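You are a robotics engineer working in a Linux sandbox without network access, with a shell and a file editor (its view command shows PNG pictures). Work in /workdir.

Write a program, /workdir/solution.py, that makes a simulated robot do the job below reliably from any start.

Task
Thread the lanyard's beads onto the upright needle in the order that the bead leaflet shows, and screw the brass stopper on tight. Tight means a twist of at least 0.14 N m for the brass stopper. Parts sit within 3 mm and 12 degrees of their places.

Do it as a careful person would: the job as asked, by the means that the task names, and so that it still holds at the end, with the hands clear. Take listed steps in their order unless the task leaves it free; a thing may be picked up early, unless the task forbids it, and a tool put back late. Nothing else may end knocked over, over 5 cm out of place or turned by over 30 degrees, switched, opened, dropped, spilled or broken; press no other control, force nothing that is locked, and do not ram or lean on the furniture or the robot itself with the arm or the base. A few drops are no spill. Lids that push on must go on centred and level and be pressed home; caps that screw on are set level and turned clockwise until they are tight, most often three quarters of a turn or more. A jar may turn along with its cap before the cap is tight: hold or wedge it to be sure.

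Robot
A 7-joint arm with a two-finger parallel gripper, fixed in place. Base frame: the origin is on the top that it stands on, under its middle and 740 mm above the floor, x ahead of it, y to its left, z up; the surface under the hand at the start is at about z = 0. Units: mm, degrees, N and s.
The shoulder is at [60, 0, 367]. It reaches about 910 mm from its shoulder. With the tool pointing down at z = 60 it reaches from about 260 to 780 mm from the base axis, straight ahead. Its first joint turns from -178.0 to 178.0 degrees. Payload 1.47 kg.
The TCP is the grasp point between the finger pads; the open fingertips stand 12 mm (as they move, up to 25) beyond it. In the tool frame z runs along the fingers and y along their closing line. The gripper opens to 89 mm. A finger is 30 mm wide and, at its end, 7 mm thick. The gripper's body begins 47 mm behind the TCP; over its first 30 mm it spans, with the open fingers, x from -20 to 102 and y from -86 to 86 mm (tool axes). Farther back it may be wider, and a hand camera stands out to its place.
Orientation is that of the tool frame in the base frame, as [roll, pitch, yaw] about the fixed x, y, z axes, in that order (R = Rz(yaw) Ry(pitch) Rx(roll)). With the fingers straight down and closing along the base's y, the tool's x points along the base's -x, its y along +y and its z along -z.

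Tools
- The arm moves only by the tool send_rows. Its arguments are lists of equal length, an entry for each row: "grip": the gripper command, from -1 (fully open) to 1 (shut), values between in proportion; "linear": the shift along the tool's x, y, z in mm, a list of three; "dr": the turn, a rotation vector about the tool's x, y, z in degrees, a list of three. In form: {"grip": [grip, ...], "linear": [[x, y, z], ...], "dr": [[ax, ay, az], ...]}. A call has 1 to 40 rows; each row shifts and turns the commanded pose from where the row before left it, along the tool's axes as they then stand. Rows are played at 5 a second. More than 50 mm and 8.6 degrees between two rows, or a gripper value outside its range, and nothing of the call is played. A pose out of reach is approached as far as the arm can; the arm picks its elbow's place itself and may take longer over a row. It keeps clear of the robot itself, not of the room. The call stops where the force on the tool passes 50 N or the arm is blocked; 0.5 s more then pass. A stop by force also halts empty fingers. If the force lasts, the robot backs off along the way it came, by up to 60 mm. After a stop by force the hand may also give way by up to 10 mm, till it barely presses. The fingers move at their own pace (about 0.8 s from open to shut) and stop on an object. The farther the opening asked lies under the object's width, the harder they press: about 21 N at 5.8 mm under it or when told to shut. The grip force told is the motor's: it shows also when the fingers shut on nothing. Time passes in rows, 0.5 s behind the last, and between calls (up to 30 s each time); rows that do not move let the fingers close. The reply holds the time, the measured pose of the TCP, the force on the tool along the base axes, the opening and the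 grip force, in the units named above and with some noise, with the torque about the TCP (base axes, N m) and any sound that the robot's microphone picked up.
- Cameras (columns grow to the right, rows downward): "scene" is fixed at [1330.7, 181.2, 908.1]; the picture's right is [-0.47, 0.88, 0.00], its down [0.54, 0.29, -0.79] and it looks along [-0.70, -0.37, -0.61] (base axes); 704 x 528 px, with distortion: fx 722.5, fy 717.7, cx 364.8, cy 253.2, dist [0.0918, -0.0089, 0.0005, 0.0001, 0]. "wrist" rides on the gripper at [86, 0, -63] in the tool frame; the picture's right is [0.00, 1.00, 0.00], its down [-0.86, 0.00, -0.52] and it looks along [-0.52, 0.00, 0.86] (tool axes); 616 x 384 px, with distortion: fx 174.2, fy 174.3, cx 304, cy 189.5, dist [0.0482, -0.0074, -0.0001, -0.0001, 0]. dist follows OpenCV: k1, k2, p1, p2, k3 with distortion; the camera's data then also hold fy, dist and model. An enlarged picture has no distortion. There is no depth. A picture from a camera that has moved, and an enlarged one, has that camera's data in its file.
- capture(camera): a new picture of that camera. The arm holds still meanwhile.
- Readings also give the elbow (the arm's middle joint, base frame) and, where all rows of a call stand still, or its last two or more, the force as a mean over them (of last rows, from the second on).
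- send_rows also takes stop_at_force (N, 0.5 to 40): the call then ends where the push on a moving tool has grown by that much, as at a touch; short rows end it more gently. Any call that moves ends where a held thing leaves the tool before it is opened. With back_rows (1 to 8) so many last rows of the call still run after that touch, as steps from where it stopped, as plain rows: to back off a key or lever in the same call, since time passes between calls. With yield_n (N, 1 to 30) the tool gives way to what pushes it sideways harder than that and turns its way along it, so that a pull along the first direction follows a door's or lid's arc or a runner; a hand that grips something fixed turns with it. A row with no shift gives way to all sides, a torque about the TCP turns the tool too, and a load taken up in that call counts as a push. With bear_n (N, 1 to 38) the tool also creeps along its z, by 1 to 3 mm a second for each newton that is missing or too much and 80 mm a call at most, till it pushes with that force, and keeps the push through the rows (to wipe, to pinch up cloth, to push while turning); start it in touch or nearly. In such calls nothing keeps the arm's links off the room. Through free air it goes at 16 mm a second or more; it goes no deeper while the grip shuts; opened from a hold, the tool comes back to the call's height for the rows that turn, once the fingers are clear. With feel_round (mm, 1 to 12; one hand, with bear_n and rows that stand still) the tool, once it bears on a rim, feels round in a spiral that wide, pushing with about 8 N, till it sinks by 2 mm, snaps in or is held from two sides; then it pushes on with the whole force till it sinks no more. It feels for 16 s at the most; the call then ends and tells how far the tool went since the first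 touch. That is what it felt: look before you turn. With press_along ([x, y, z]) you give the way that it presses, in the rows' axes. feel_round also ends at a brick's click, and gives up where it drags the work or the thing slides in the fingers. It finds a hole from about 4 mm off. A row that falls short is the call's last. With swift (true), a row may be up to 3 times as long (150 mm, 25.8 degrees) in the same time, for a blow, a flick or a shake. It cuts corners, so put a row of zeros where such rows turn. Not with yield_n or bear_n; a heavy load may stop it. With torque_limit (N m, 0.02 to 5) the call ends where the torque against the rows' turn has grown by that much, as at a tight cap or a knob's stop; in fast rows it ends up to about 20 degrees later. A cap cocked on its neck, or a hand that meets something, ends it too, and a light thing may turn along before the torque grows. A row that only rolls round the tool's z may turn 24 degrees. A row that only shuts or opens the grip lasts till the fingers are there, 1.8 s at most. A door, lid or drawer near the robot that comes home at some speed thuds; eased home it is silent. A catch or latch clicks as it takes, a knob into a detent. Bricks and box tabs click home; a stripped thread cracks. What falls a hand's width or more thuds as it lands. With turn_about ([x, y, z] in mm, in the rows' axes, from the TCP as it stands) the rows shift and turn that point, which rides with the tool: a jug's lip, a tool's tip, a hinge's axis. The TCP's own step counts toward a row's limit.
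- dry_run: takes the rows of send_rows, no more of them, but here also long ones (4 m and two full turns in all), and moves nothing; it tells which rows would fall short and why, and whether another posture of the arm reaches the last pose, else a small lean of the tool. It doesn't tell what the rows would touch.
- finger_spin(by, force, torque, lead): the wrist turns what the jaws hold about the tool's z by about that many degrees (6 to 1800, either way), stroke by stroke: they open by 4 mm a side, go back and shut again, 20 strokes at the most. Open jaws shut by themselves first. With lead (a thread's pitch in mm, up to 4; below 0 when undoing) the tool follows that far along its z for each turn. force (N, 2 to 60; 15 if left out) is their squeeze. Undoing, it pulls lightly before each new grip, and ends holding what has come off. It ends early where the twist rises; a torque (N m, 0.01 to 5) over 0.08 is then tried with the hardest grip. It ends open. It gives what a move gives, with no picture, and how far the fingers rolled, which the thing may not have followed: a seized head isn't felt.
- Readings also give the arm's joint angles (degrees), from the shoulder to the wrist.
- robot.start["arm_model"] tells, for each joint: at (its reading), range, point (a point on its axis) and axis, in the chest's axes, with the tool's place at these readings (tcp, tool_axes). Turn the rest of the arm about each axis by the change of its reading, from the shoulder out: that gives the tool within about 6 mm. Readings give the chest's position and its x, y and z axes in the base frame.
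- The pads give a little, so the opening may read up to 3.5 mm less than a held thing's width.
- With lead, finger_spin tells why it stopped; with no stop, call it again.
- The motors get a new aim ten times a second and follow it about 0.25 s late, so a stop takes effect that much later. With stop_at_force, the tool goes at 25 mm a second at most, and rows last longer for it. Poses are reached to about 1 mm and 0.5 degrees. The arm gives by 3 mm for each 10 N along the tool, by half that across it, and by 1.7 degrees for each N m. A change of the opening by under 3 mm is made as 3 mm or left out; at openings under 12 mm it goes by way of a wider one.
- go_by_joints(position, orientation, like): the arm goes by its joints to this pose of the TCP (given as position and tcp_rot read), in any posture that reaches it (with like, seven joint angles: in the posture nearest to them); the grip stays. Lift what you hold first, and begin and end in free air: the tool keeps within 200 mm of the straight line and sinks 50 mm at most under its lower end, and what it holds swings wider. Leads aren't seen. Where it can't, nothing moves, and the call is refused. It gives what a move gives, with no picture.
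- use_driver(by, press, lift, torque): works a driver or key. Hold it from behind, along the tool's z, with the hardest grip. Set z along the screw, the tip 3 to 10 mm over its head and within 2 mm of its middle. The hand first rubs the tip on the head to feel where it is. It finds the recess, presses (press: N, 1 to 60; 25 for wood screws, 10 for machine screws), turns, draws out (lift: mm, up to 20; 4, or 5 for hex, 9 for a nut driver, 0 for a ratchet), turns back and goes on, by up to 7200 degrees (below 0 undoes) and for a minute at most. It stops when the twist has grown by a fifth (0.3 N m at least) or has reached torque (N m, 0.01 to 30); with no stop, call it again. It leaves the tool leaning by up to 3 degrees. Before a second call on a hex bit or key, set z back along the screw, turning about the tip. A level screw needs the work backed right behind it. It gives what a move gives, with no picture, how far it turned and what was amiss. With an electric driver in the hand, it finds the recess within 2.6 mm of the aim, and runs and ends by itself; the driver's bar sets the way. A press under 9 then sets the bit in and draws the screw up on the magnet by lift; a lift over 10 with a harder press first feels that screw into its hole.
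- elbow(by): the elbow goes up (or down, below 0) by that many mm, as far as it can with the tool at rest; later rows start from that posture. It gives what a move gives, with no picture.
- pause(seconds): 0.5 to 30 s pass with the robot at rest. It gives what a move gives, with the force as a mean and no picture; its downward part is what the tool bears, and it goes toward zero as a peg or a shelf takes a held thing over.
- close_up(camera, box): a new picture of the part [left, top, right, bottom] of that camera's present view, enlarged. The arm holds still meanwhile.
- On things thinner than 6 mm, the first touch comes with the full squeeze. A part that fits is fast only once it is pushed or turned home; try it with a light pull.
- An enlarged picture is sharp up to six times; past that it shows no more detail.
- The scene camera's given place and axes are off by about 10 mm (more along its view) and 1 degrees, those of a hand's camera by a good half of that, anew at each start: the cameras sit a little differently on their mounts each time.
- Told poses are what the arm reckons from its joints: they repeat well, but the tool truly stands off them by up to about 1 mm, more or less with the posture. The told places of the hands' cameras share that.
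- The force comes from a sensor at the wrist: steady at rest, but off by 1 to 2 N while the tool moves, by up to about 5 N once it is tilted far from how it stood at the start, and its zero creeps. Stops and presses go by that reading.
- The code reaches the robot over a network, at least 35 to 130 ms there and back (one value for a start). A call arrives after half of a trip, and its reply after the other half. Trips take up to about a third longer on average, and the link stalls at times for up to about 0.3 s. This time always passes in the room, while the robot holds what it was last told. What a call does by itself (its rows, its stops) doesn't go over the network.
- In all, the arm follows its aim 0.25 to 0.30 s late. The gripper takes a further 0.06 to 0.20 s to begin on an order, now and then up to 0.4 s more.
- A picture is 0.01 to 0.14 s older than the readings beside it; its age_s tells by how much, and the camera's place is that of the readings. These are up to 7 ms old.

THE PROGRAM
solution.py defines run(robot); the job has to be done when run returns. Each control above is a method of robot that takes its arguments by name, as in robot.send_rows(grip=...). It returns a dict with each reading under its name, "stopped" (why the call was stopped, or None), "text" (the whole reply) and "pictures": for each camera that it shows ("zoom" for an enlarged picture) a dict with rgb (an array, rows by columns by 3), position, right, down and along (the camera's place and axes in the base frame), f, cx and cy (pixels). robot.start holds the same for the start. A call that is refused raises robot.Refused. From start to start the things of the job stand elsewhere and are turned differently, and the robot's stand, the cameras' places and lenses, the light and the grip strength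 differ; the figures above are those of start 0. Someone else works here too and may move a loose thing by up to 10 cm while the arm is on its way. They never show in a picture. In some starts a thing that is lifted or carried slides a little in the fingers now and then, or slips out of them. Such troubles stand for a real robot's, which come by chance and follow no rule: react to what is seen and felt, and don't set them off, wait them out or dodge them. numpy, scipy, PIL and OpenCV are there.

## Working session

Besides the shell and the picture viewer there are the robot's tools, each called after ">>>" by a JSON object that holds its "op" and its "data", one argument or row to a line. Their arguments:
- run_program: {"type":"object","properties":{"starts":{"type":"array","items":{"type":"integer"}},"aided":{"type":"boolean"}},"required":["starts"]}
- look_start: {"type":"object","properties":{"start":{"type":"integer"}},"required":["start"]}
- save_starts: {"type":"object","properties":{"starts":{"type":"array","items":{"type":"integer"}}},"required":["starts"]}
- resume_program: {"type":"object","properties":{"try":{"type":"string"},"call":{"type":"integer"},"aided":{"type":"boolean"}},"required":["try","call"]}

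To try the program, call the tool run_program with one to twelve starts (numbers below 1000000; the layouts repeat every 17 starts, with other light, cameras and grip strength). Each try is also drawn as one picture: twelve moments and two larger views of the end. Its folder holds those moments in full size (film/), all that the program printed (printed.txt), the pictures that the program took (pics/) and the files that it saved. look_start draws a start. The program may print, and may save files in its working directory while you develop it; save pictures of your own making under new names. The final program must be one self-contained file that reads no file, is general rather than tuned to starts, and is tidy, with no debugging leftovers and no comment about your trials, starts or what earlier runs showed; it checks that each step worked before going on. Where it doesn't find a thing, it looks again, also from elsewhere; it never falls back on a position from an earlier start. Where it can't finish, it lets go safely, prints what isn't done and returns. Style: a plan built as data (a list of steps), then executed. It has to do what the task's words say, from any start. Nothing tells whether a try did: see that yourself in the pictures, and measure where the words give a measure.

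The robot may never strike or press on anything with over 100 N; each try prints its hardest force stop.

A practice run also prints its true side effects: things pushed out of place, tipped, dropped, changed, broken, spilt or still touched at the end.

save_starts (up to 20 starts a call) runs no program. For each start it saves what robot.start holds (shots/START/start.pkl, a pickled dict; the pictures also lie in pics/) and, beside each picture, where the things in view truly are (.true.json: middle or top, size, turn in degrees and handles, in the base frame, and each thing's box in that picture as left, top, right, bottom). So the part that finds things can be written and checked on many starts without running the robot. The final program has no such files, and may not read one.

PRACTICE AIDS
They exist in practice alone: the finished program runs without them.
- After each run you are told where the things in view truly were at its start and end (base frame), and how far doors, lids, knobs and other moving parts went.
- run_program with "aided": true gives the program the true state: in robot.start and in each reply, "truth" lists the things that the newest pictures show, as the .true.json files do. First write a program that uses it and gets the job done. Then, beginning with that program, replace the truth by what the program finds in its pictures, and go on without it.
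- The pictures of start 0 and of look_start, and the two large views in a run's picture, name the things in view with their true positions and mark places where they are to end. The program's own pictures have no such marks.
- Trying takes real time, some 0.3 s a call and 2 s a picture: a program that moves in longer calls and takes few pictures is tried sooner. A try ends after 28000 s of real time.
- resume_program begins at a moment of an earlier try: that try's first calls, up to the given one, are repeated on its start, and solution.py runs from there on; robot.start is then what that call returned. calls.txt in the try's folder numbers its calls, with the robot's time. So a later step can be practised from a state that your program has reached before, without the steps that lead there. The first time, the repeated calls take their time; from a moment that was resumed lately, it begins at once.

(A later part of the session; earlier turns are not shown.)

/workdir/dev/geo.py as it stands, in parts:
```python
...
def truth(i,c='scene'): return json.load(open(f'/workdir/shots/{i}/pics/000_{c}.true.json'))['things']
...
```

```bash
cd /workdir; ls -la . src dev runs shots | head -150; cat src/a_base.py
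```

```text
.:
total 40
drwxr-xr-x  9 agent agent 4096 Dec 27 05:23 .
drwxr-xr-x 22 root  root  4096 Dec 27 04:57 ..
drwxr-xr-x  3 agent agent 4096 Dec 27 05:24 dev
drwxr-xr-x  2 agent agent 4096 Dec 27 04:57 pics
drwxr-xr-x 11 agent agent 4096 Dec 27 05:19 runs
drwxr-xr-x 39 agent agent 4096 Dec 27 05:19 shots
-rw-r--r--  1 agent agent  836 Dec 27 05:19 solution.py
drwxr-xr-x  2 agent agent 4096 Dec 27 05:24 src
drwxr-xr-x  3 agent agent 4096 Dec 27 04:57 start0
drwxr-xr-x  2 agent agent 4096 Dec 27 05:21 view

dev:
total 76
drwxr-xr-x 3 agent agent  4096 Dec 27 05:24 .
drwxr-xr-x 9 agent agent  4096 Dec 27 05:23 ..
drwxr-xr-x 2 agent agent  4096 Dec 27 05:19 __pycache__
-rwxr-xr-x 1 agent agent    55 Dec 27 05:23 build.sh
-rw-r--r-- 1 agent agent  1459 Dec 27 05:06 geo.py
-rw-r--r-- 1 agent agent   751 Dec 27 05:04 kin.py
-rw-r--r-- 1 agent agent   753 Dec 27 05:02 mont.py
-rw-r--r-- 1 agent agent 18362 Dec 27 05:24 sol.py
-rw-r--r-- 1 agent agent  1113 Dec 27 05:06 t1.py
-rw-r--r-- 1 agent agent  1130 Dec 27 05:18 t2.py
-rw-r--r-- 1 agent agent   970 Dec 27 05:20 t3.py
-rw-r--r-- 1 agent agent  2117 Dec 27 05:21 t4.py
-rw-r--r-- 1 agent agent   315 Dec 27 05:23 t5.py
-rw-r--r-- 1 agent agent   893 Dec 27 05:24 t6.py
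-rw-r--r-- 1 agent agent  3046 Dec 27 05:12 x1.py

runs:
total 44
drwxr-xr-x 11 agent agent 4096 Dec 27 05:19 .
drwxr-xr-x  9 agent agent 4096 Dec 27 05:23 ..
drwxr-xr-x  4 agent agent 4096 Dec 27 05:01 002_start0
drwxr-xr-x  4 agent agent 4096 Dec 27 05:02 003_start4
drwxr-xr-x  4 agent agent 4096 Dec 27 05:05 004_start0
drwxr-xr-x  4 agent agent 4096 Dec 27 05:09 005_start0
drwxr-xr-x  4 agent agent 4096 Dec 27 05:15 006_start0
drwxr-xr-x  4 agent agent 4096 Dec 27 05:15 006_start17
drwxr-xr-x  4 agent agent 4096 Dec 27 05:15 006_start34
drwxr-xr-x  4 agent agent 4096 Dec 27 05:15 006_start51
drwxr-xr-x  4 agent agent 4096 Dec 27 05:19 008_start0

shots:
total 156
drwxr-xr-x 39 agent agent 4096 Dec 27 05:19 .
drwxr-xr-x  9 agent agent 4096 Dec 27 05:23 ..
drwxr-xr-x  3 agent agent 4096 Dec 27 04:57 0
drwxr-xr-x  3 agent agent 4096 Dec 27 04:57 1
drwxr-xr-x  3 agent agent 4096 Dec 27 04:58 10
drwxr-xr-x  3 agent agent 4096 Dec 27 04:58 11
drwxr-xr-x  3 agent agent 4096 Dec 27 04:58 12
drwxr-xr-x  3 agent agent 4096 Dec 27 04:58 13
drwxr-xr-x  3 agent agent 4096 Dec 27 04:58 14
drwxr-xr-x  3 agent agent 4096 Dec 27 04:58 15
drwxr-xr-x  3 agent agent 4096 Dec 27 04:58 16
drwxr-xr-x  3 agent agent 4096 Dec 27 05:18 17
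drwxr-xr-x  3 agent agent 4096 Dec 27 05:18 18
drwxr-xr-x  3 agent agent 4096 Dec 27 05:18 19
drwxr-xr-x  3 agent agent 4096 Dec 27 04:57 2
drwxr-xr-x  3 agent agent 4096 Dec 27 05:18 20
drwxr-xr-x  3 agent agent 4096 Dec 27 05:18 21
drwxr-xr-x  3 agent agent 4096 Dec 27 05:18 22
drwxr-xr-x  3 agent agent 4096 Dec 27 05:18 23
drwxr-xr-x  3 agent agent 4096 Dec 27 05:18 24
drwxr-xr-x  3 agent agent 4096 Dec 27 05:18 25
drwxr-xr-x  3 agent agent 4096 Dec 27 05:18 26
drwxr-xr-x  3 agent agent 4096 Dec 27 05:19 27
drwxr-xr-x  3 agent agent 4096 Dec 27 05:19 28
drwxr-xr-x  3 agent agent 4096 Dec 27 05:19 29
drwxr-xr-x  3 agent agent 4096 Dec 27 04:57 3
drwxr-xr-x  3 agent agent 4096 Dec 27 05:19 30
drwxr-xr-x  3 agent agent 4096 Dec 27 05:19 31
drwxr-xr-x  3 agent agent 4096 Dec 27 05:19 32
drwxr-xr-x  3 agent agent 4096 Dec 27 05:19 33
drwxr-xr-x  3 agent agent 4096 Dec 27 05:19 34
drwxr-xr-x  3 agent agent 4096 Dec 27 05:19 35
drwxr-xr-x  3 agent agent 4096 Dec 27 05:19 36
drwxr-xr-x  3 agent agent 4096 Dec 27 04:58 4
drwxr-xr-x  3 agent agent 4096 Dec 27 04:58 5
drwxr-xr-x  3 agent agent 4096 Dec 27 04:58 6
drwxr-xr-x  3 agent agent 4096 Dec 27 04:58 7
drwxr-xr-x  3 agent agent 4096 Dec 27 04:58 8
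drwxr-xr-x  3 agent agent 4096 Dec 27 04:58 9

src:
total 32
drwxr-xr-x 2 agent agent 4096 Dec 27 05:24 .
drwxr-xr-x 9 agent agent 4096 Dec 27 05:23 ..
-rw-r--r-- 1 agent agent 8313 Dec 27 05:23 a_base.py
-rw-r--r-- 1 agent agent 6084 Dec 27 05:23 b_view.py
-rw-r--r-- 1 agent agent 3965 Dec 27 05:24 c_find.py
"""Thread the lanyard's beads on the needle as the leaflet shows, then screw the stopper tight.

Lengths are mm, angles degrees and forces N, in the base frame unless a name says otherwise.
"""
from dataclasses import dataclass, field, replace
from itertools import product

import cv2
import numpy as np
from scipy.ndimage import map_coordinates
from scipy.optimize import least_squares
from scipy.spatial.transform import Rotation

UP = np.array([0.0, 0.0, 1.0])

# The arm and its hand.
SHOULDER = np.array([60.0, 0.0, 367.0])
UPPER_ARM, FOREARM = 297.7, 351.2
WRIST_BACK, WRIST_ASIDE = 247.0, 76.0
LINK_RADIUS = 50.0
FULL_OPENING = 88.8
FINGER_TIP, FINGER_HALF_WIDTH = 25.7, 15.0
MAX_SPIN = 160.0

# The needle, its block and the leaflet.
NEEDLE_TOP, NEEDLE_RADIUS = 174.3, 2.0
BLOCK_HALF, BLOCK_TOP = np.array([35.0, 30.0]), 20.0
TABS_HALF, TABS_TOP = np.array([58.0, 13.0]), 7.0
BOARD_WIDTH, BOARD_HEIGHT, BOARD_LEAN, BOARD_DEPTH = 420.0, 297.0, 27.0, 193.0

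TRAVEL_HEIGHT = 220.0
SURVEY_HEIGHT = 370.0


class Failure(Exception):
    """The job cannot be carried on."""


# ---------------------------------------------------------------- geometry

def unit(vectors):
    vectors = np.asarray(vectors, float)
    return vectors / np.linalg.norm(vectors, axis=-1, keepdims=True)


def heading(angle):
    return np.array([np.cos(np.radians(angle)), np.sin(np.radians(angle)), 0.0])


def bearing(vector):
    return np.degrees(np.arctan2(vector[1], vector[0]))


def wrap(angle, period=360.0):
    return (angle + period / 2) % period - period / 2


def turn(axis, angle):
    return Rotation.from_rotvec(np.asarray(axis, float) * angle, degrees=True).as_matrix()


def at_height(point, z):
    return np.array([point[0], point[1], z], float)


def apart(a, b):
    """Distance along the table."""
    return float(np.hypot(a[0] - b[0], a[1] - b[1]))


@dataclass(frozen=True)
class Pose:
    """A TCP pose with the closing line level.

    yaw is the bearing of the hand's camera side; lean swings the fingertips toward that side.
    """
    position: np.ndarray
    yaw: float
    lean: float = 0.0

    @property
    def rotation(self):
        return turn(UP, self.yaw) @ np.diag([1.0, -1.0, -1.0]) @ turn((0, 1, 0), self.lean)

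    @property
    def spin(self):
        """The yaw counted from the arm's own direction, which is about the last joint's angle."""
        return wrap(self.yaw - bearing(self.position - SHOULDER))

    def shifted(self, shift):
        return replace(self, position=self.position + shift)

    def raised_to(self, z):
        return replace(self, position=at_height(self.position, z))

    def wrist_points(self):
        """The middles of the hand's link, the wrist and the elbow, or None when out of reach."""
        along = self.rotation[:, 2]
        hand = self.position - WRIST_BACK * along
        outward = unit(at_height(hand - SHOULDER, 0.0))
        aside = unit(np.cross(np.cross(UP, outward), along))
        wrist = hand + WRIST_ASIDE * aside
        span = np.linalg.norm(wrist - SHOULDER)
        if not 165 < span < UPPER_ARM + FOREARM - 8 or abs(self.spin) > MAX_SPIN:
            return None
        line = (wrist - SHOULDER) / span
        foot = (span ** 2 + UPPER_ARM ** 2 - FOREARM ** 2) / (2 * span)
        elbow = SHOULDER + foot * line + np.sqrt(UPPER_ARM ** 2 - foot ** 2) * unit(UP - line * line[2])
        forearm = unit(wrist - elbow)
        folded = forearm @ aside > 0 and forearm @ along < 0.1
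        return None if folded else np.array([hand, wrist, elbow])

    def elbow_up_joints(self):
        """Joint angles of the plain posture with the arm in one upright plane."""
        _, wrist, elbow = self.wrist_points()
        upper = np.degrees(np.arccos(unit(elbow - SHOULDER)[2]))
        upper *= np.sign((elbow - SHOULDER)[:2] @ (wrist - SHOULDER)[:2])
        fore = np.degrees(np.arccos(unit(wrist - elbow)[2]))
        second, fourth = upper - 10.2, fore - upper + 22.9
        return [bearing(self.position - SHOULDER), second, 0.0, fourth, 0.0,
                180.0 - self.lean - second - fourth, -self.spin]


def radial_pose(position, spin=0.0, lean=0.0):
    return Pose(np.asarray(position, float), bearing(position - SHOULDER) + spin, lean)


# ---------------------------------------------------------------- the arm

class Arm:
    """Moves the robot between poses and keeps its newest reading."""

    def __init__(self, robot):
        self.robot = robot
        self.reading = robot.start
        self.grip = -1.0

    @property
    def position(self):
        return np.array(self.reading["position"], float)

    @property
    def rotation(self):
        return Rotation.from_euler("xyz", self.reading["tcp_rot"], degrees=True).as_matrix()

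    @property
    def pose(self):
        side, line, along = self.rotation.T
        return Pose(self.position, bearing(line) + 90.0, np.degrees(np.arctan2(side[2], -along[2])))

    @property
    def opening(self):
        return self.reading["gripper_width"]

    def play(self, poses, rest=0, **options):
        """Passes through the poses, one a row. Returns why the arm stopped, or None."""
        position, rotation = self.position, self.rotation
        linear, dr = [], []
        for pose in poses:
            linear.append((rotation.T @ (pose.position - position)).tolist())
            dr.append(Rotation.from_matrix(rotation.T @ pose.rotation).as_rotvec(degrees=True).tolist())
            position, rotation = pose.position, pose.rotation
        still = [[0.0, 0.0, 0.0]] * rest
        return self.send(linear + still, dr + still, **options)

    def send(self, linear, dr, **options):
        for first in range(0, len(linear), 40):
            rows = slice(first, first + 40)
            self.reading = self.robot.send_rows(grip=[self.grip] * len(linear[rows]),
                                                linear=linear[rows], dr=dr[rows], **options)
            if self.reading["stopped"]:
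                break
        return self.reading["stopped"]

    def way_to(self, goal, start=None, step=40.0):
        """Poses on the straight line to the goal, turning the way that the last joint allows."""
        start = start or self.pose
        swing = wrap(bearing(goal.position - SHOULDER) - bearing(start.position - SHOULDER))
        yaw, lean = swing + goal.spin - start.spin, goal.lean - start.lean
        shift = goal.position - start.position
        count = int(max(1, np.ceil(np.linalg.norm(shift) / step), np.ceil(np.hypot(yaw, lean) / 7.5)))
        return [Pose(start.position + shift * t, start.yaw + yaw * t, start.lean + lean * t)
                for t in np.arange(1, count + 1) / count]

    def move(self, goal, step=40.0, rest=0, **options):
        return self.play(self.way_to(goal, step=step), rest, **options)

    def travel(self, goal, rest=0):
        """Rises above the needle, crosses over and sinks to the goal."""
        start = self.pose
        corners = [start.raised_to(max(start.position[2], TRAVEL_HEIGHT)),
                   goal.raised_to(max(goal.position[2], TRAVEL_HEIGHT)), goal]
        poses = []
        for corner in corners:
            if np.linalg.norm(corner.position - start.position) > 2 or corner is corners[1]:
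                poses += self.way_to(corner, start) + [corner]
                start = corner
        return self.play(poses, rest)

    def nudge(self, shift, step=40.0, rest=0, **options):
        """Shifts the commanded pose without turning it."""
        count = int(max(1, np.ceil(np.linalg.norm(shift) / step)))
        row, zero = (self.rotation.T @ shift / count).tolist(), [0.0, 0.0, 0.0]
        return self.send([row] * count + [zero] * rest, [zero] * (count + rest), **options)

    def set_opening(self, width, wait=True):
        self.grip = float(np.clip(1 - 2 * width / FULL_OPENING, -1, 1))
        if wait:
            self.nudge(np.zeros(3), rest=2)

    def unfold_to(self, goal):
        """Goes by the joints into the plain elbow-up posture."""
        orientation = Rotation.from_matrix(goal.rotation).as_euler("xyz", degrees=True)
        self.reading = self.robot.go_by_joints(position=goal.position.tolist(), orientation=orientation.tolist(),
                                               like=[float(angle) for angle in goal.elbow_up_joints()])
```

```bash
cd /workdir; cat src/b_view.py src/c_find.py; cat dev/build.sh dev/geo.py dev/mont.py; cat solution.py
```

```text
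# ---------------------------------------------------------------- pictures

class View:
    """A picture with its camera. mount is the error of the told camera pose: a shift and a turn."""

    def __init__(self, picture, mount=None):
        self.rgb = np.asarray(picture["rgb"], np.float32)
        self.height, self.width = self.rgb.shape[:2]
        self.focal = float(picture["f"])
        self.matrix = np.array([[self.focal, 0, picture["cx"]],
                                [0, picture.get("fy", self.focal), picture["cy"]], [0, 0, 1.0]])
        self.distortion = np.array(picture.get("dist", np.zeros(5)), float)
        self.told_origin = np.array(picture["position"], float)
        self.told_axes = np.array([picture["right"], picture["down"], picture["along"]], float).T
        self.mount = np.zeros(6) if mount is None else mount

    @property
    def origin(self):
        return self.told_origin + self.told_axes @ self.mount[:3]

    @property
    def axes(self):
        return self.told_axes @ turn(self.mount[3:], 1.0)

    def own_rays(self, pixels):
        flat = cv2.undistortPoints(np.array(pixels, float).reshape(-1, 1, 2), self.matrix, self.distortion)
        return unit(np.column_stack([flat[:, 0], np.ones(len(flat))]))

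    def rays(self, pixels):
        return self.own_rays(pixels) @ self.axes.T

    def on_plane(self, pixels, z):
        rays = self.rays(pixels)
        return self.origin + rays * ((z - self.origin[2]) / np.minimum(rays[:, 2:], -1e-3))

    def own_pixels(self, points):
        flat = points[..., :2] / np.maximum(points[..., 2:], 1e-3)
        square = np.minimum((flat ** 2).sum(-1, keepdims=True), 5.0)
        flat = flat * (1 + self.distortion[0] * square + self.distortion[1] * square ** 2)
        return flat * np.diag(self.matrix)[:2] + self.matrix[:2, 2]

    def pixels(self, points):
        return self.own_pixels((np.asarray(points, float) - self.origin) @ self.axes)

    def scale(self, point):
        """Pixels for each mm at that point."""
        return self.focal / max((point - self.origin) @ self.axes[:, 2], 1.0)

    def shows(self, points, margin=0.0):
        pixels = self.pixels(points)
        return ((pixels >= margin) & (pixels <= np.array([self.width, self.height]) - 1 - margin)).all(-1)

    def sample(self, image, points):
        """The image at a grid of places in the room; nan where they are out of the picture."""
        pixels = self.pixels(points).clip(-9, 9999).astype(np.float32)
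        return cv2.remap(image.astype(np.float32), pixels, None, cv2.INTER_LINEAR,
                         borderMode=cv2.BORDER_CONSTANT, borderValue=(np.nan,) * 4)


def table_colour(views):
    """The median of the pixels in the pictures' middles that look like light wood."""
    pixels = np.concatenate([view.rgb[view.height // 5:-view.height // 3:2, view.width // 4:-view.width // 4:2]
                             .reshape(-1, 3) for view in views])
    red, green, blue = pixels.T
    wooden = (green > 70) & (red > 1.05 * green) & (red < 1.4 * green) & (blue > 0.55 * green) & (blue < 0.83 * green)
    return np.median(pixels[wooden] if wooden.any() else pixels, axis=0)


def tones(rgb, wood, blur=0.7):
    """Log redness, log blueness and log brightness of each pixel; all are zero for the table."""
    logs = np.log((cv2.GaussianBlur(rgb, (0, 0), blur) + 10) / (wood + 10))
    return logs[..., 0] - logs[..., 1], logs[..., 2] - logs[..., 1], logs.mean(-1)


def colour_masks(rgb, wood):
    """Which pixels have each family of colours."""
    red, blue, light = tones(rgb, wood)
    bare = (abs(red) < 0.14) & (blue > -0.3) & (blue < 0.08) & (light > -0.85)
    return {
        "table": bare,
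        "paper": (abs(red + 0.04) < 0.1) & (blue > 0.1) & (blue < 0.36) & (light > -0.3),
        "block": (red > 0.1) & (red < 0.62) & (abs(blue) < 0.25) & (light < -0.35),
        "reddish": (red > 0.36) & (red + 0.3 * blue > 0.2) & (red + 0.55 * light > 0.12),
        "yellowish": (blue < -0.42) & (red > -0.12) & (red + 0.3 * blue <= 0.2),
        "green": (red < -0.17) & (blue < 0.08),
        "blue": (blue > 0.4) & (red < 0.02),
        "black": (abs(red + 0.03) < 0.17) & (abs(blue - 0.05) < 0.35) & ((light < -0.95) | ((blue > 0.08) & (light < -0.3))),
    }


def disc_kernel(radius):
    size = 2 * max(int(round(radius)), 1) + 1
    return cv2.getStructuringElement(cv2.MORPH_ELLIPSE, (size, size))


def outlines(mask, smallest):
    contours, _ = cv2.findContours(mask.astype(np.uint8), cv2.RETR_EXTERNAL, cv2.CHAIN_APPROX_NONE)
    return [contour[:, 0] for contour in contours if cv2.contourArea(contour) >= smallest]


def share_around(mask, outline, near, far):
    """The share of the mask in a band from near to far pixels outside an outline."""
    low = np.maximum(outline.min(0) - int(far) - 1, 0).astype(int)
    high = (outline.max(0) + int(far) + 2).astype(int)
    window = mask[low[1]:high[1], low[0]:high[0]]
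    outside = np.ones(window.shape, np.uint8)
    cv2.fillConvexPoly(outside, cv2.convexHull((outline - low).astype(np.int32)), 0)
    distance = cv2.distanceTransform(outside, cv2.DIST_L2, 3)
    band = (distance > near) & (distance <= far)
    return float(window[band].mean()) if band.any() else 0.0


def find_block(view, wood):
    """The middle of the top and the bearing of the long side of the needle's block, or None."""
    masks = colour_masks(view.rgb, wood)
    best, least = None, 1.0
    for outline in outlines(cv2.morphologyEx(masks["block"].astype(np.uint8), cv2.MORPH_OPEN, disc_kernel(2)), 120):
        flat = view.on_plane(outline, BLOCK_TOP)[:, :2].astype(np.float32)
        middle, sides, angle = cv2.minAreaRect(flat)
        middle = at_height(middle, BLOCK_TOP)
        scale = view.scale(middle)
        misfit = np.abs(np.sort(sides)[::-1] - 2 * BLOCK_HALF).max() / 30
        if misfit < 1:
            misfit += 1.5 * (1 - share_around(masks["table"], outline, 3 * scale, 30 * scale))
        if misfit < least:
            best, least = (middle, angle + 90.0 * (sides[1] > sides[0])), misfit
    return best


@dataclass(frozen=True)
class Board:
    """A leaning leaflet: the middle of its foot edge and the bearing in which it leans back."""
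    foot: np.ndarray
    back: float

    def points(self, across, down):
        """Places on the page, in mm from its top left corner."""
        right = heading(self.back - 90)
        rising = np.sin(np.radians(BOARD_LEAN)) * heading(self.back) + np.cos(np.radians(BOARD_LEAN)) * UP
        across, down = np.asarray(across, float)[..., None], np.asarray(down, float)[..., None]
        return self.foot + (across - BOARD_WIDTH / 2) * right + (BOARD_HEIGHT - down) * rising


def find_boards(views, wood, near):
    """Leaflets whose foot edge faces a place on the table, nearest first."""
    cell, half = 3.0, 250
    steps = np.arange(-half, half + 1) * cell
    grid = at_height(near, 0.0) + np.stack([*np.meshgrid(steps, steps), np.zeros((len(steps),) * 2)], -1)
    total, count = np.zeros(grid.shape[:2]), np.zeros(grid.shape[:2])
    for view in views:
        masks = colour_masks(view.rgb, wood)
        seen = np.nan_to_num(view.sample(masks["paper"].astype(float) - masks["table"], grid))
        total, count = total + seen, count + abs(seen)
    paper = (total / np.maximum(count, 1)).astype(np.float32)
    length, found = int(BOARD_WIDTH / cell), []
    for back in np.arange(0.0, 360.0, 1.0):
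        axes = np.column_stack([heading(back)[:2], heading(back - 90)[:2]])
        warp = np.column_stack([axes, half - axes @ [0, half]])
        turned = cv2.warpAffine(paper, warp, (half * 3 // 4, 2 * half + 1), flags=cv2.INTER_LINEAR | cv2.WARP_INVERSE_MAP)
        strip = cv2.blur(turned, (3, 1))
        edge = np.roll(strip, -2, 1) - np.roll(strip, 2, 1)
        edge[:, :12] = edge[:, -3:] = 0
        whole, end = cv2.blur(edge, (1, length)), cv2.blur(edge, (1, 9))
        score = whole - 0.15 * (np.roll(end, length // 2 + 5, 0) + np.roll(end, -length // 2 - 5, 0))
        row, column = np.unravel_index(np.argmax(score), score.shape)
        foot = at_height(near[:2] + axes @ [column * cell, (row - half) * cell], 0.0)
        found.append((score[row, column], Board(foot, back)))
    score, board = max(found, key=lambda entry: entry[0])
    return board if score > 0.9 else None


@dataclass(frozen=True)
class Sighting:
    family: str
    pixel: np.ndarray
    view: View

    @property
    def place(self):
        return self.view.on_plane(self.pixel, 8.0)[0]


FAMILIES = ("reddish", "yellowish", "green", "blue", "black")


def sight_parts(view, wood):
    """Bead-sized patches of one colour family that stand mostly on bare table."""
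    masks = colour_masks(view.rgb, wood)
    ground = masks["table"] | masks["block"]
    scale = view.focal / view.origin[2]
    sightings = []
    for family in FAMILIES:
        mask = cv2.morphologyEx(masks[family].astype(np.uint8), cv2.MORPH_CLOSE, disc_kernel(1.2 * scale))
        for outline in outlines(mask, 20):
            hull = cv2.convexHull(outline)
            moments = cv2.moments(hull)
            pixel = np.array([moments["m10"], moments["m01"]]) / moments["m00"]
            ray, rim = view.rays(pixel)[0], view.rays(hull[:, 0])
            if ray[2] > -0.45 or hull.min() < 2 or (hull.max(0) > [view.width - 3, view.height - 3]).any():
                continue
            distance = (8.0 - view.origin[2]) / ray[2]
            side = unit(np.cross(ray, view.axes[:, 1]))
            flat = distance * np.column_stack([rim @ side, rim @ np.cross(ray, side)])
            narrow, wide = sorted(np.array(cv2.minAreaRect(flat.astype(np.float32))[1]) + distance / view.focal)
            if not (13 < narrow and 16 < wide < 31 and cv2.contourArea(outline) > 0.7 * moments["m00"]):
                continue
            local = view.scale(view.origin + distance * ray)
            if share_around(ground, outline, 2 + 2 * local, 2 + 12 * local) > 0.6:
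                sightings.append(Sighting(family, pixel, view))
    return sightings

#!/bin/sh
cd /workdir; cat src/[a-z]_*.py > dev/sol.py
import numpy as np, cv2, json, pickle
from scipy.spatial.transform import Rotation as Rot
np.set_printoptions(precision=2,suppress=True,linewidth=200)
def camR(p): return np.array([p['right'],p['down'],p['along']],float).T
def K(p): return np.array([[p['f'],0,p['cx']],[0,p.get('fy',p['f']),p['cy']],[0,0,1.]])
def ray(p,uv):
    n=cv2.undistortPoints(np.array(uv,float).reshape(-1,1,2),K(p),np.array(p.get('dist',[0]*5),float)).reshape(-1,2)
    d=np.c_[n,np.ones(len(n))]@camR(p).T
    return d/np.linalg.norm(d,axis=1)[:,None]
def onplane(p,uv,z):
    d=ray(p,uv); o=np.array(p['position'],float)
    return o+d*((z-o[2])/d[:,2])[:,None]
def proj(p,X):
    Xc=(np.array(X,float).reshape(-1,3)-p['position'])@camR(p)
    return cv2.projectPoints(Xc,np.zeros(3),np.zeros(3),K(p),np.array(p.get('dist',[0]*5),float))[0].reshape(-1,2)
def start(i): return pickle.load(open(f'/workdir/shots/{i}/start.pkl','rb'))
def truth(i,c='scene'): return json.load(open(f'/workdir/shots/{i}/pics/000_{c}.true.json'))['things']
from PIL import Image
def load(path):
    p={k:(np.array(v) if isinstance(v,list) else v) for k,v in json.load(open(path[:-4]+'.json')).items()}
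    p['rgb']=np.array(Image.open(path).convert('RGB')); return p
def fix(p,x):
    """x: camera-frame shift(3) and rotvec deg(3)"""
    R=camR(p); q=dict(p); q['position']=p['position']+R@x[:3]
    R2=R@Rot.from_rotvec(x[3:6],degrees=True).as_matrix(); q['right'],q['down'],q['along']=R2.T; return q
import sys
from PIL import Image, ImageDraw
def mont(files,out,cols=2,scale=1.0,label=True):
    ims=[Image.open(f).convert('RGB') if isinstance(f,str) else Image.fromarray(f) for f in files]
    ims=[i.resize((int(i.width*scale),int(i.height*scale)),Image.LANCZOS) if scale!=1 else i for i in ims]
    w=max(i.width for i in ims);h=max(i.height for i in ims)
    W=Image.new('RGB',(w*cols,h*((len(ims)+cols-1)//cols)))
    for k,i in enumerate(ims):
        W.paste(i,(w*(k%cols),h*(k//cols)))
        if label and isinstance(files[k],str): ImageDraw.Draw(W).text((w*(k%cols)+3,h*(k//cols)+3),files[k].split('/')[-1][:-4],fill=(0,255,255))
    W.save(out)
if __name__=='__main__':
    mont(sys.argv[4:],sys.argv[1],int(sys.argv[2]),float(sys.argv[3]))
import sys; sys.path.insert(0,'/workdir/dev')
sys.stdout=open('log.txt','w',buffering=1)
from x1 import *
from geo import *
def run(robot):
    a=A(robot); s=robot.start['pictures']['scene']
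    jgo(a,[470,-150,300],down(180))
    a.g=G(38)
    p=np.array([650,-170,230.]); out=[]
    v=s['position']-(p+[0,0,120]); v/=np.linalg.norm(v)
    z=np.array([0,0,-1.]); z-=v*(z@v); z/=np.linalg.norm(z)
    for name,R in (('x',np.c_[v,np.cross(z,v),z]),('y',np.c_[np.cross(v,z),v,z]),('-y',np.c_[np.cross(-v,z),-v,z])):
        if name=='-y': a.go(p,np.c_[v,np.cross(z,v),z])
        a.go(p,R,hold=3); u=proj(s,p-z*130)[0]
        r=robot.close_up(camera='scene',box=[int(max(0,u[0]-230)),int(max(0,u[1]-172)),int(min(704,u[0]+230)),int(u[1]+172)])
        out.append((a.last,r['pictures']['zoom']))
    pickle.dump(out,open('out.pkl','wb'))
```

View /workdir/start0/pics/000_scene.png

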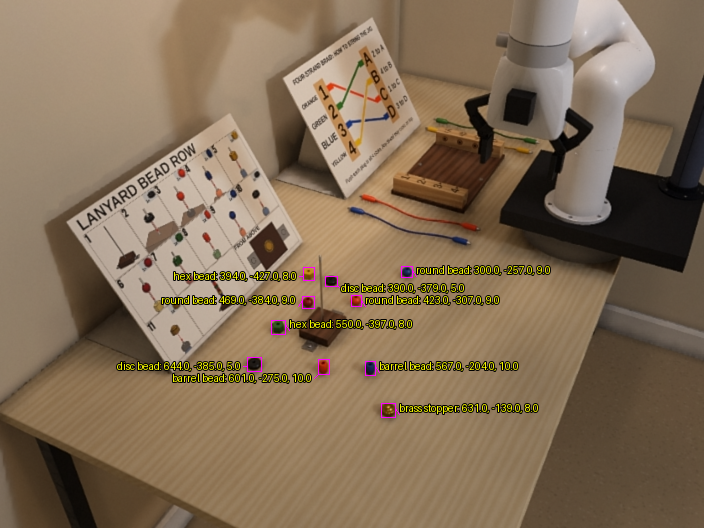

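```bash
cd /workdir; cat dev/x1.py; ls runs/006_start0 runs/006_start0/pics | head -80; nproc; free -g; python3 -c "import cv2,scipy,numpy;print(cv2.__version__,scipy.__version__,numpy.__version__)"; python3 - <<'E'
import sys; sys.path.insert(0,'dev')
from geo import *
for t in truth(0): print(t)
E
```

```text
import numpy as np, os, sys, pickle
from scipy.spatial.transform import Rotation as Rot
def Rof(r): return Rot.from_euler('xyz',r['tcp_rot'],degrees=True).as_matrix()
def down(yaw,lean=0):
    return Rot.from_euler('z',yaw,degrees=True).as_matrix()@np.diag([-1.,1,-1])@Rot.from_euler('y',lean,degrees=True).as_matrix()
class A:
    def __init__(s,robot): s.r=robot; s.last=robot.start; s.p=np.array(s.last['position']); s.R=Rof(s.last); s.g=-1
    def go(s,p,R=None,step=45,hold=0,**kw):
        R=s.R if R is None else R
        p=np.array(p,float); rv=Rot.from_matrix(s.R.T@R).as_rotvec(degrees=True)
        n=int(max(1,np.ceil(np.linalg.norm(p-s.p)/step),np.ceil(np.linalg.norm(rv)/8)))
        lin=[];Rc=s.R
        for i in range(n):
            lin.append((Rc.T@(p-s.p)/n).tolist()); Rc=Rc@Rot.from_rotvec(rv/n,degrees=True).as_matrix()
        s.last=r=s.r.send_rows(grip=[s.g]*(n+hold),linear=lin+[[0,0,0]]*hold,dr=[(rv/n).tolist()]*n+[[0,0,0]]*hold,**kw); s.p=p; s.R=R
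        s.show(p)
        if r['stopped']: s.p=np.array(r['position']); s.R=Rof(r)
        return r
    def show(s,p=None):
        r=s.last
        print('%.1f'%r['time_s'],'cmd',None if p is None else np.round(p,1).tolist(),'pos',r['position'],r['tcp_rot'],'F',r['ft_force'],'T',r['ft_torque'],'w',r['gripper_width'],r['grasp_force'],r['joint angles'],r['stopped'] or '',r.get('sound',''))
def ik(p,R):
    p=np.array(p,float); z=R[:,2]
    az=np.arctan2(p[1],p[0]-60); rad=np.array([np.cos(az),np.sin(az),0])
    pitch=np.arctan2(z@rad,z[2])%(2*np.pi)
    def rot(a,v): return np.array([v[0]*np.cos(a)+v[1]*np.sin(a),-v[0]*np.sin(a)+v[1]*np.cos(a)])
    w=np.array([np.hypot(p[0]-60,p[1]),p[2]-367])-rot(pitch,[-76,247])
    a,b=np.hypot(52.5,293),np.hypot(77.5,342.5); d=np.linalg.norm(w)
    bend=np.arccos(np.clip((d*d-a*a-b*b)/(2*a*b),-1,1))
    q2=np.arctan2(w[0],w[1])-np.arctan2(b*np.sin(bend),a+b*np.cos(bend))-np.arctan2(52.5,293)
    q4=bend+np.arctan2(52.5,293)+np.arctan2(77.5,342.5)
    R0=Rot.from_euler('z',az).as_matrix()@Rot.from_euler('y',pitch).as_matrix()@np.diag([-1.,-1,1])
    M=R0.T@R; q7=np.arctan2(M[1,0],M[0,0])
    return np.degrees([az,q2,0,q4,0,pitch-q2-q4,q7])
def jgo(a,p,R):
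    a.last=a.r.go_by_joints(position=list(map(float,p)),orientation=Rot.from_matrix(R).as_euler('xyz',degrees=True).tolist(),like=ik(p,R).tolist())
    a.p=np.array(p,float);a.R=R;a.show(p);print('  like',np.round(ik(p,R),1))
def G(w): return float(np.clip(1-2*w/88.8,-1,1))
def zoom(a,X,half=50):
    """close-up round tool-frame or base point"""
    r=a.last; R=Rof(r); c=np.array(r['position'])+R@[86,0,-63]
    d=R.T@(np.array(X)-c); x=d[1]; y=d@[-.856,0,-.517]; z=d@[-.517,0,.856]
    u=304+174.2*x/z; v=189.5+174.2*y/z
    return a.r.close_up(camera='wrist',box=[int(u-half*1.6),int(v-half),int(u+half*1.6),int(v+half)])
def settle(a,p,tol=0.25,n=3):
    p=np.array(p,float)
    for i in range(n):
        e=p-a.last['position']
        if np.abs(e[:2]).max()<tol: break
        a.go(a.p+0.5*e,hold=1)
def tcp(a): return np.array(a.last['position'])
runs/006_start0:
calls.txt
film
film.png
log.txt
pics
printed.txt
solution.py

runs/006_start0/pics:
000_scene.json
000_scene.png
000_wrist.json
000_wrist.png
004_wrist.json
004_wrist.png
007_zoom.json
007_zoom.png
012_zoom.json
012_zoom.png
018_zoom.json
018_zoom.png
025_wrist.json
025_wrist.png
028_zoom.json
028_zoom.png
033_zoom.json
033_zoom.png
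039_zoom.json
039_zoom.png
045_wrist.json
045_wrist.png
049_zoom.json
049_zoom.png
054_zoom.json
054_zoom.png
059_wrist.json
059_wrist.png
062_zoom.json
062_zoom.png
067_zoom.json
067_zoom.png
073_zoom.json
073_zoom.png
079_wrist.json
079_wrist.png
083_zoom.json
083_zoom.png
088_zoom.json
088_zoom.png
094_zoom.json
094_zoom.png
100_wrist.json
100_wrist.png
103_zoom.json
103_zoom.png
108_zoom.json
108_zoom.png
114_zoom.json
114_zoom.png
120_wrist.json
120_wrist.png
124_zoom.json
124_zoom.png
128_zoom.json
128_zoom.png
133_zoom.json
133_zoom.png
139_wrist.json
139_wrist.png
142_zoom.json
142_zoom.png
147_zoom.json
147_zoom.png
152_zoom.json
152_zoom.png
158_wrist.json
158_wrist.png
161_zoom.json
161_zoom.png
2
               total        used        free      shared  buff/cache   available
Mem:               3           0           3           0           0           3
Swap:              0           0           0
4.12.0 1.16.1 2.3.5
{'name': 'disc bead', 'centre': [644.0, -385.0, 5.0], 'size': [24.0, 24.0, 10.0], 'yaw': 147.0, 'tilt': 0, 'foot_top_z': [0.0, 10.0], 'box': [247, 357, 261, 371]}
{'name': 'round bead', 'centre': [423.0, -307.0, 9.0], 'size': [21.0, 21.0, 18.0], 'yaw': -36.0, 'tilt': 0, 'foot_top_z': [0.0, 18.0], 'box': [351, 295, 361, 306]}
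{'name': 'barrel bead', 'centre': [567.0, -204.0, 10.0], 'size': [18.0, 18.0, 20.0], 'yaw': 36.0, 'tilt': 0, 'foot_top_z': [0.0, 20.0], 'box': [365, 361, 375, 375]}
{'name': 'hex bead', 'centre': [394.0, -427.0, 8.0], 'size': [20.0, 23.0, 15.0], 'yaw': 11.0, 'tilt': 0, 'foot_top_z': [0.0, 15.0], 'box': [303, 267, 314, 280]}
{'name': 'round bead', 'centre': [469.0, -384.0, 9.0], 'size': [21.0, 21.0, 18.0], 'yaw': 34.0, 'tilt': 0, 'foot_top_z': [0.0, 18.0], 'box': [302, 296, 314, 308]}
{'name': 'hex bead', 'centre': [550.0, -397.0, 8.0], 'size': [20.0, 23.0, 15.0], 'yaw': -41.0, 'tilt': 0, 'foot_top_z': [0.0, 15.0], 'box': [271, 320, 285, 334]}
{'name': 'barrel bead', 'centre': [601.0, -275.0, 10.0], 'size': [18.0, 18.0, 20.0], 'yaw': 102.0, 'tilt': 0, 'foot_top_z': [0.0, 20.0], 'box': [318, 359, 329, 374]}
{'name': 'round bead', 'centre': [300.0, -257.0, 9.0], 'size': [21.0, 21.0, 18.0], 'yaw': 50.0, 'tilt': 0, 'foot_top_z': [0.0, 18.0], 'box': [401, 266, 412, 277]}
{'name': 'disc bead', 'centre': [390.0, -379.0, 5.0], 'size': [24.0, 24.0, 10.0], 'yaw': 57.0, 'tilt': 0, 'foot_top_z': [0.0, 10.0], 'box': [325, 276, 337, 286]}
{'name': 'brass stopper', 'centre': [631.0, -139.0, 8.0], 'size': [22.0, 22.0, 16.0], 'yaw': -57.0, 'tilt': 0, 'foot_top_z': [0.0, 16.0], 'box': [381, 403, 395, 417]}
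```

```bash
cd /workdir; cat runs/006_start0/solution.py; P=runs/006_start0/pics; python3 dev/mont.py view/m.png 3 0.75 $P/004_wrist.png $P/007_zoom.png $P/012_zoom.png $P/018_zoom.png $P/028_zoom.png $P/033_zoom.png $P/039_zoom.png $P/049_zoom.png $P/054_zoom.png $P/062_zoom.png $P/067_zoom.png $P/073_zoom.png
```

```text
import sys; sys.path.insert(0,'/workdir/dev')
sys.stdout=open('log.txt','w',buffering=1)
from x1 import *
def run(robot):
    a=A(robot)
    B=[[644,-385,5],[423,-307,9],[567,-204,10],[394,-427,8],[469,-384,9],[550,-397,8],[601,-275,10],[300,-257,9],[390,-379,5],[631,-139,8]]
    NM='disc round barrel hex round hex barrel round disc brass'.split()
    Y=[150,80,200,101,52,109,200,150,90,180]
    H=[10,18,20,15,18,15,20,18,10,14]
    N=np.array([515,-326,174.3])
    jgo(a,[470,-150,300],down(180))
    top=20
    def near(r,nm,p):
        T=r['truth']; T=T['things'] if isinstance(T,dict) else T
        T=[t for t in T if t['name'].startswith(nm)]
        return min(T,key=lambda t:np.linalg.norm(np.array(t['centre'])-p)) if T else None
    def held(tag,nm):
        r=zoom(a,tcp(a)-[0,0,25],32); t=near(r,nm,tcp(a)-[0,0,20])
        print('## ',tag,nm,t and (np.round(a.R.T@(t['centre']-tcp(a)),1),t['tilt']),a.last['gripper_width'])
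    for i,(b,y,h) in enumerate(zip(B,Y,H)):
      for attempt in range(3):
        print('=== bead',i)
        a.g=G(38); a.go([b[0],b[1],235],down(y))
        t=near(robot.capture(camera='wrist'),NM[i],b); print('## seen',b,t['centre'],t['tilt'],t['yaw']); b=t['centre']
        a.go([b[0],b[1],235]); a.go([b[0],b[1],70],hold=1)
        t=near(zoom(a,b,32),NM[i],b)
        if t is None or np.abs(np.array(t['centre'])-b).max()>2: print('## moved',t); a.go([b[0],b[1],235]); continue
        a.go([b[0],b[1],22],step=8,stop_at_force=3); a.go(a.p+[0,0,1])
        a.g=1; a.go(a.p,hold=3)
        held('grasp',NM[i])
        r=a.go([b[0],b[1],235],step=30)
        if r['stopped']: print('## LOST',r['text'][-300:], [l for l in r['text'].split('\n') if 'sound' in l]); a.go([b[0],b[1],235]); continue
        r=a.go([N[0],N[1],230],down(150),hold=1)
        if r['stopped']: print('## LOST in carry'); continue
        a.go([N[0],N[1],222]); settle(a,[N[0],N[1],222],n=1)
        held('carry',NM[i])
        break
      if i==9: break
      z=max(135,top+28)
      r=a.go([a.p[0],a.p[1],z],step=3,stop_at_force=4)
      print('## insert',z,r['position'])
      a.g=G(34); r=a.go(a.p,hold=3)
      a.go([a.p[0],a.p[1],235])
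      top+=h
    r=a.go([a.p[0],a.p[1],185],step=2,stop_at_force=4)
    print('## stopper',r['position'])
    for k in range(3):
        a.last=r=robot.finger_spin(by=1080,force=20,torque=0.2,lead=0.7); print('##',r['position'],r['stopped'],r['text'].split('chest axes')[1].split('\n')[1:])
        held('spun','brass')
    a.p=tcp(a); a.R=Rof(a.last); a.g=G(40); a.go(a.p,hold=2); a.go(a.p+[0,0,80])
```

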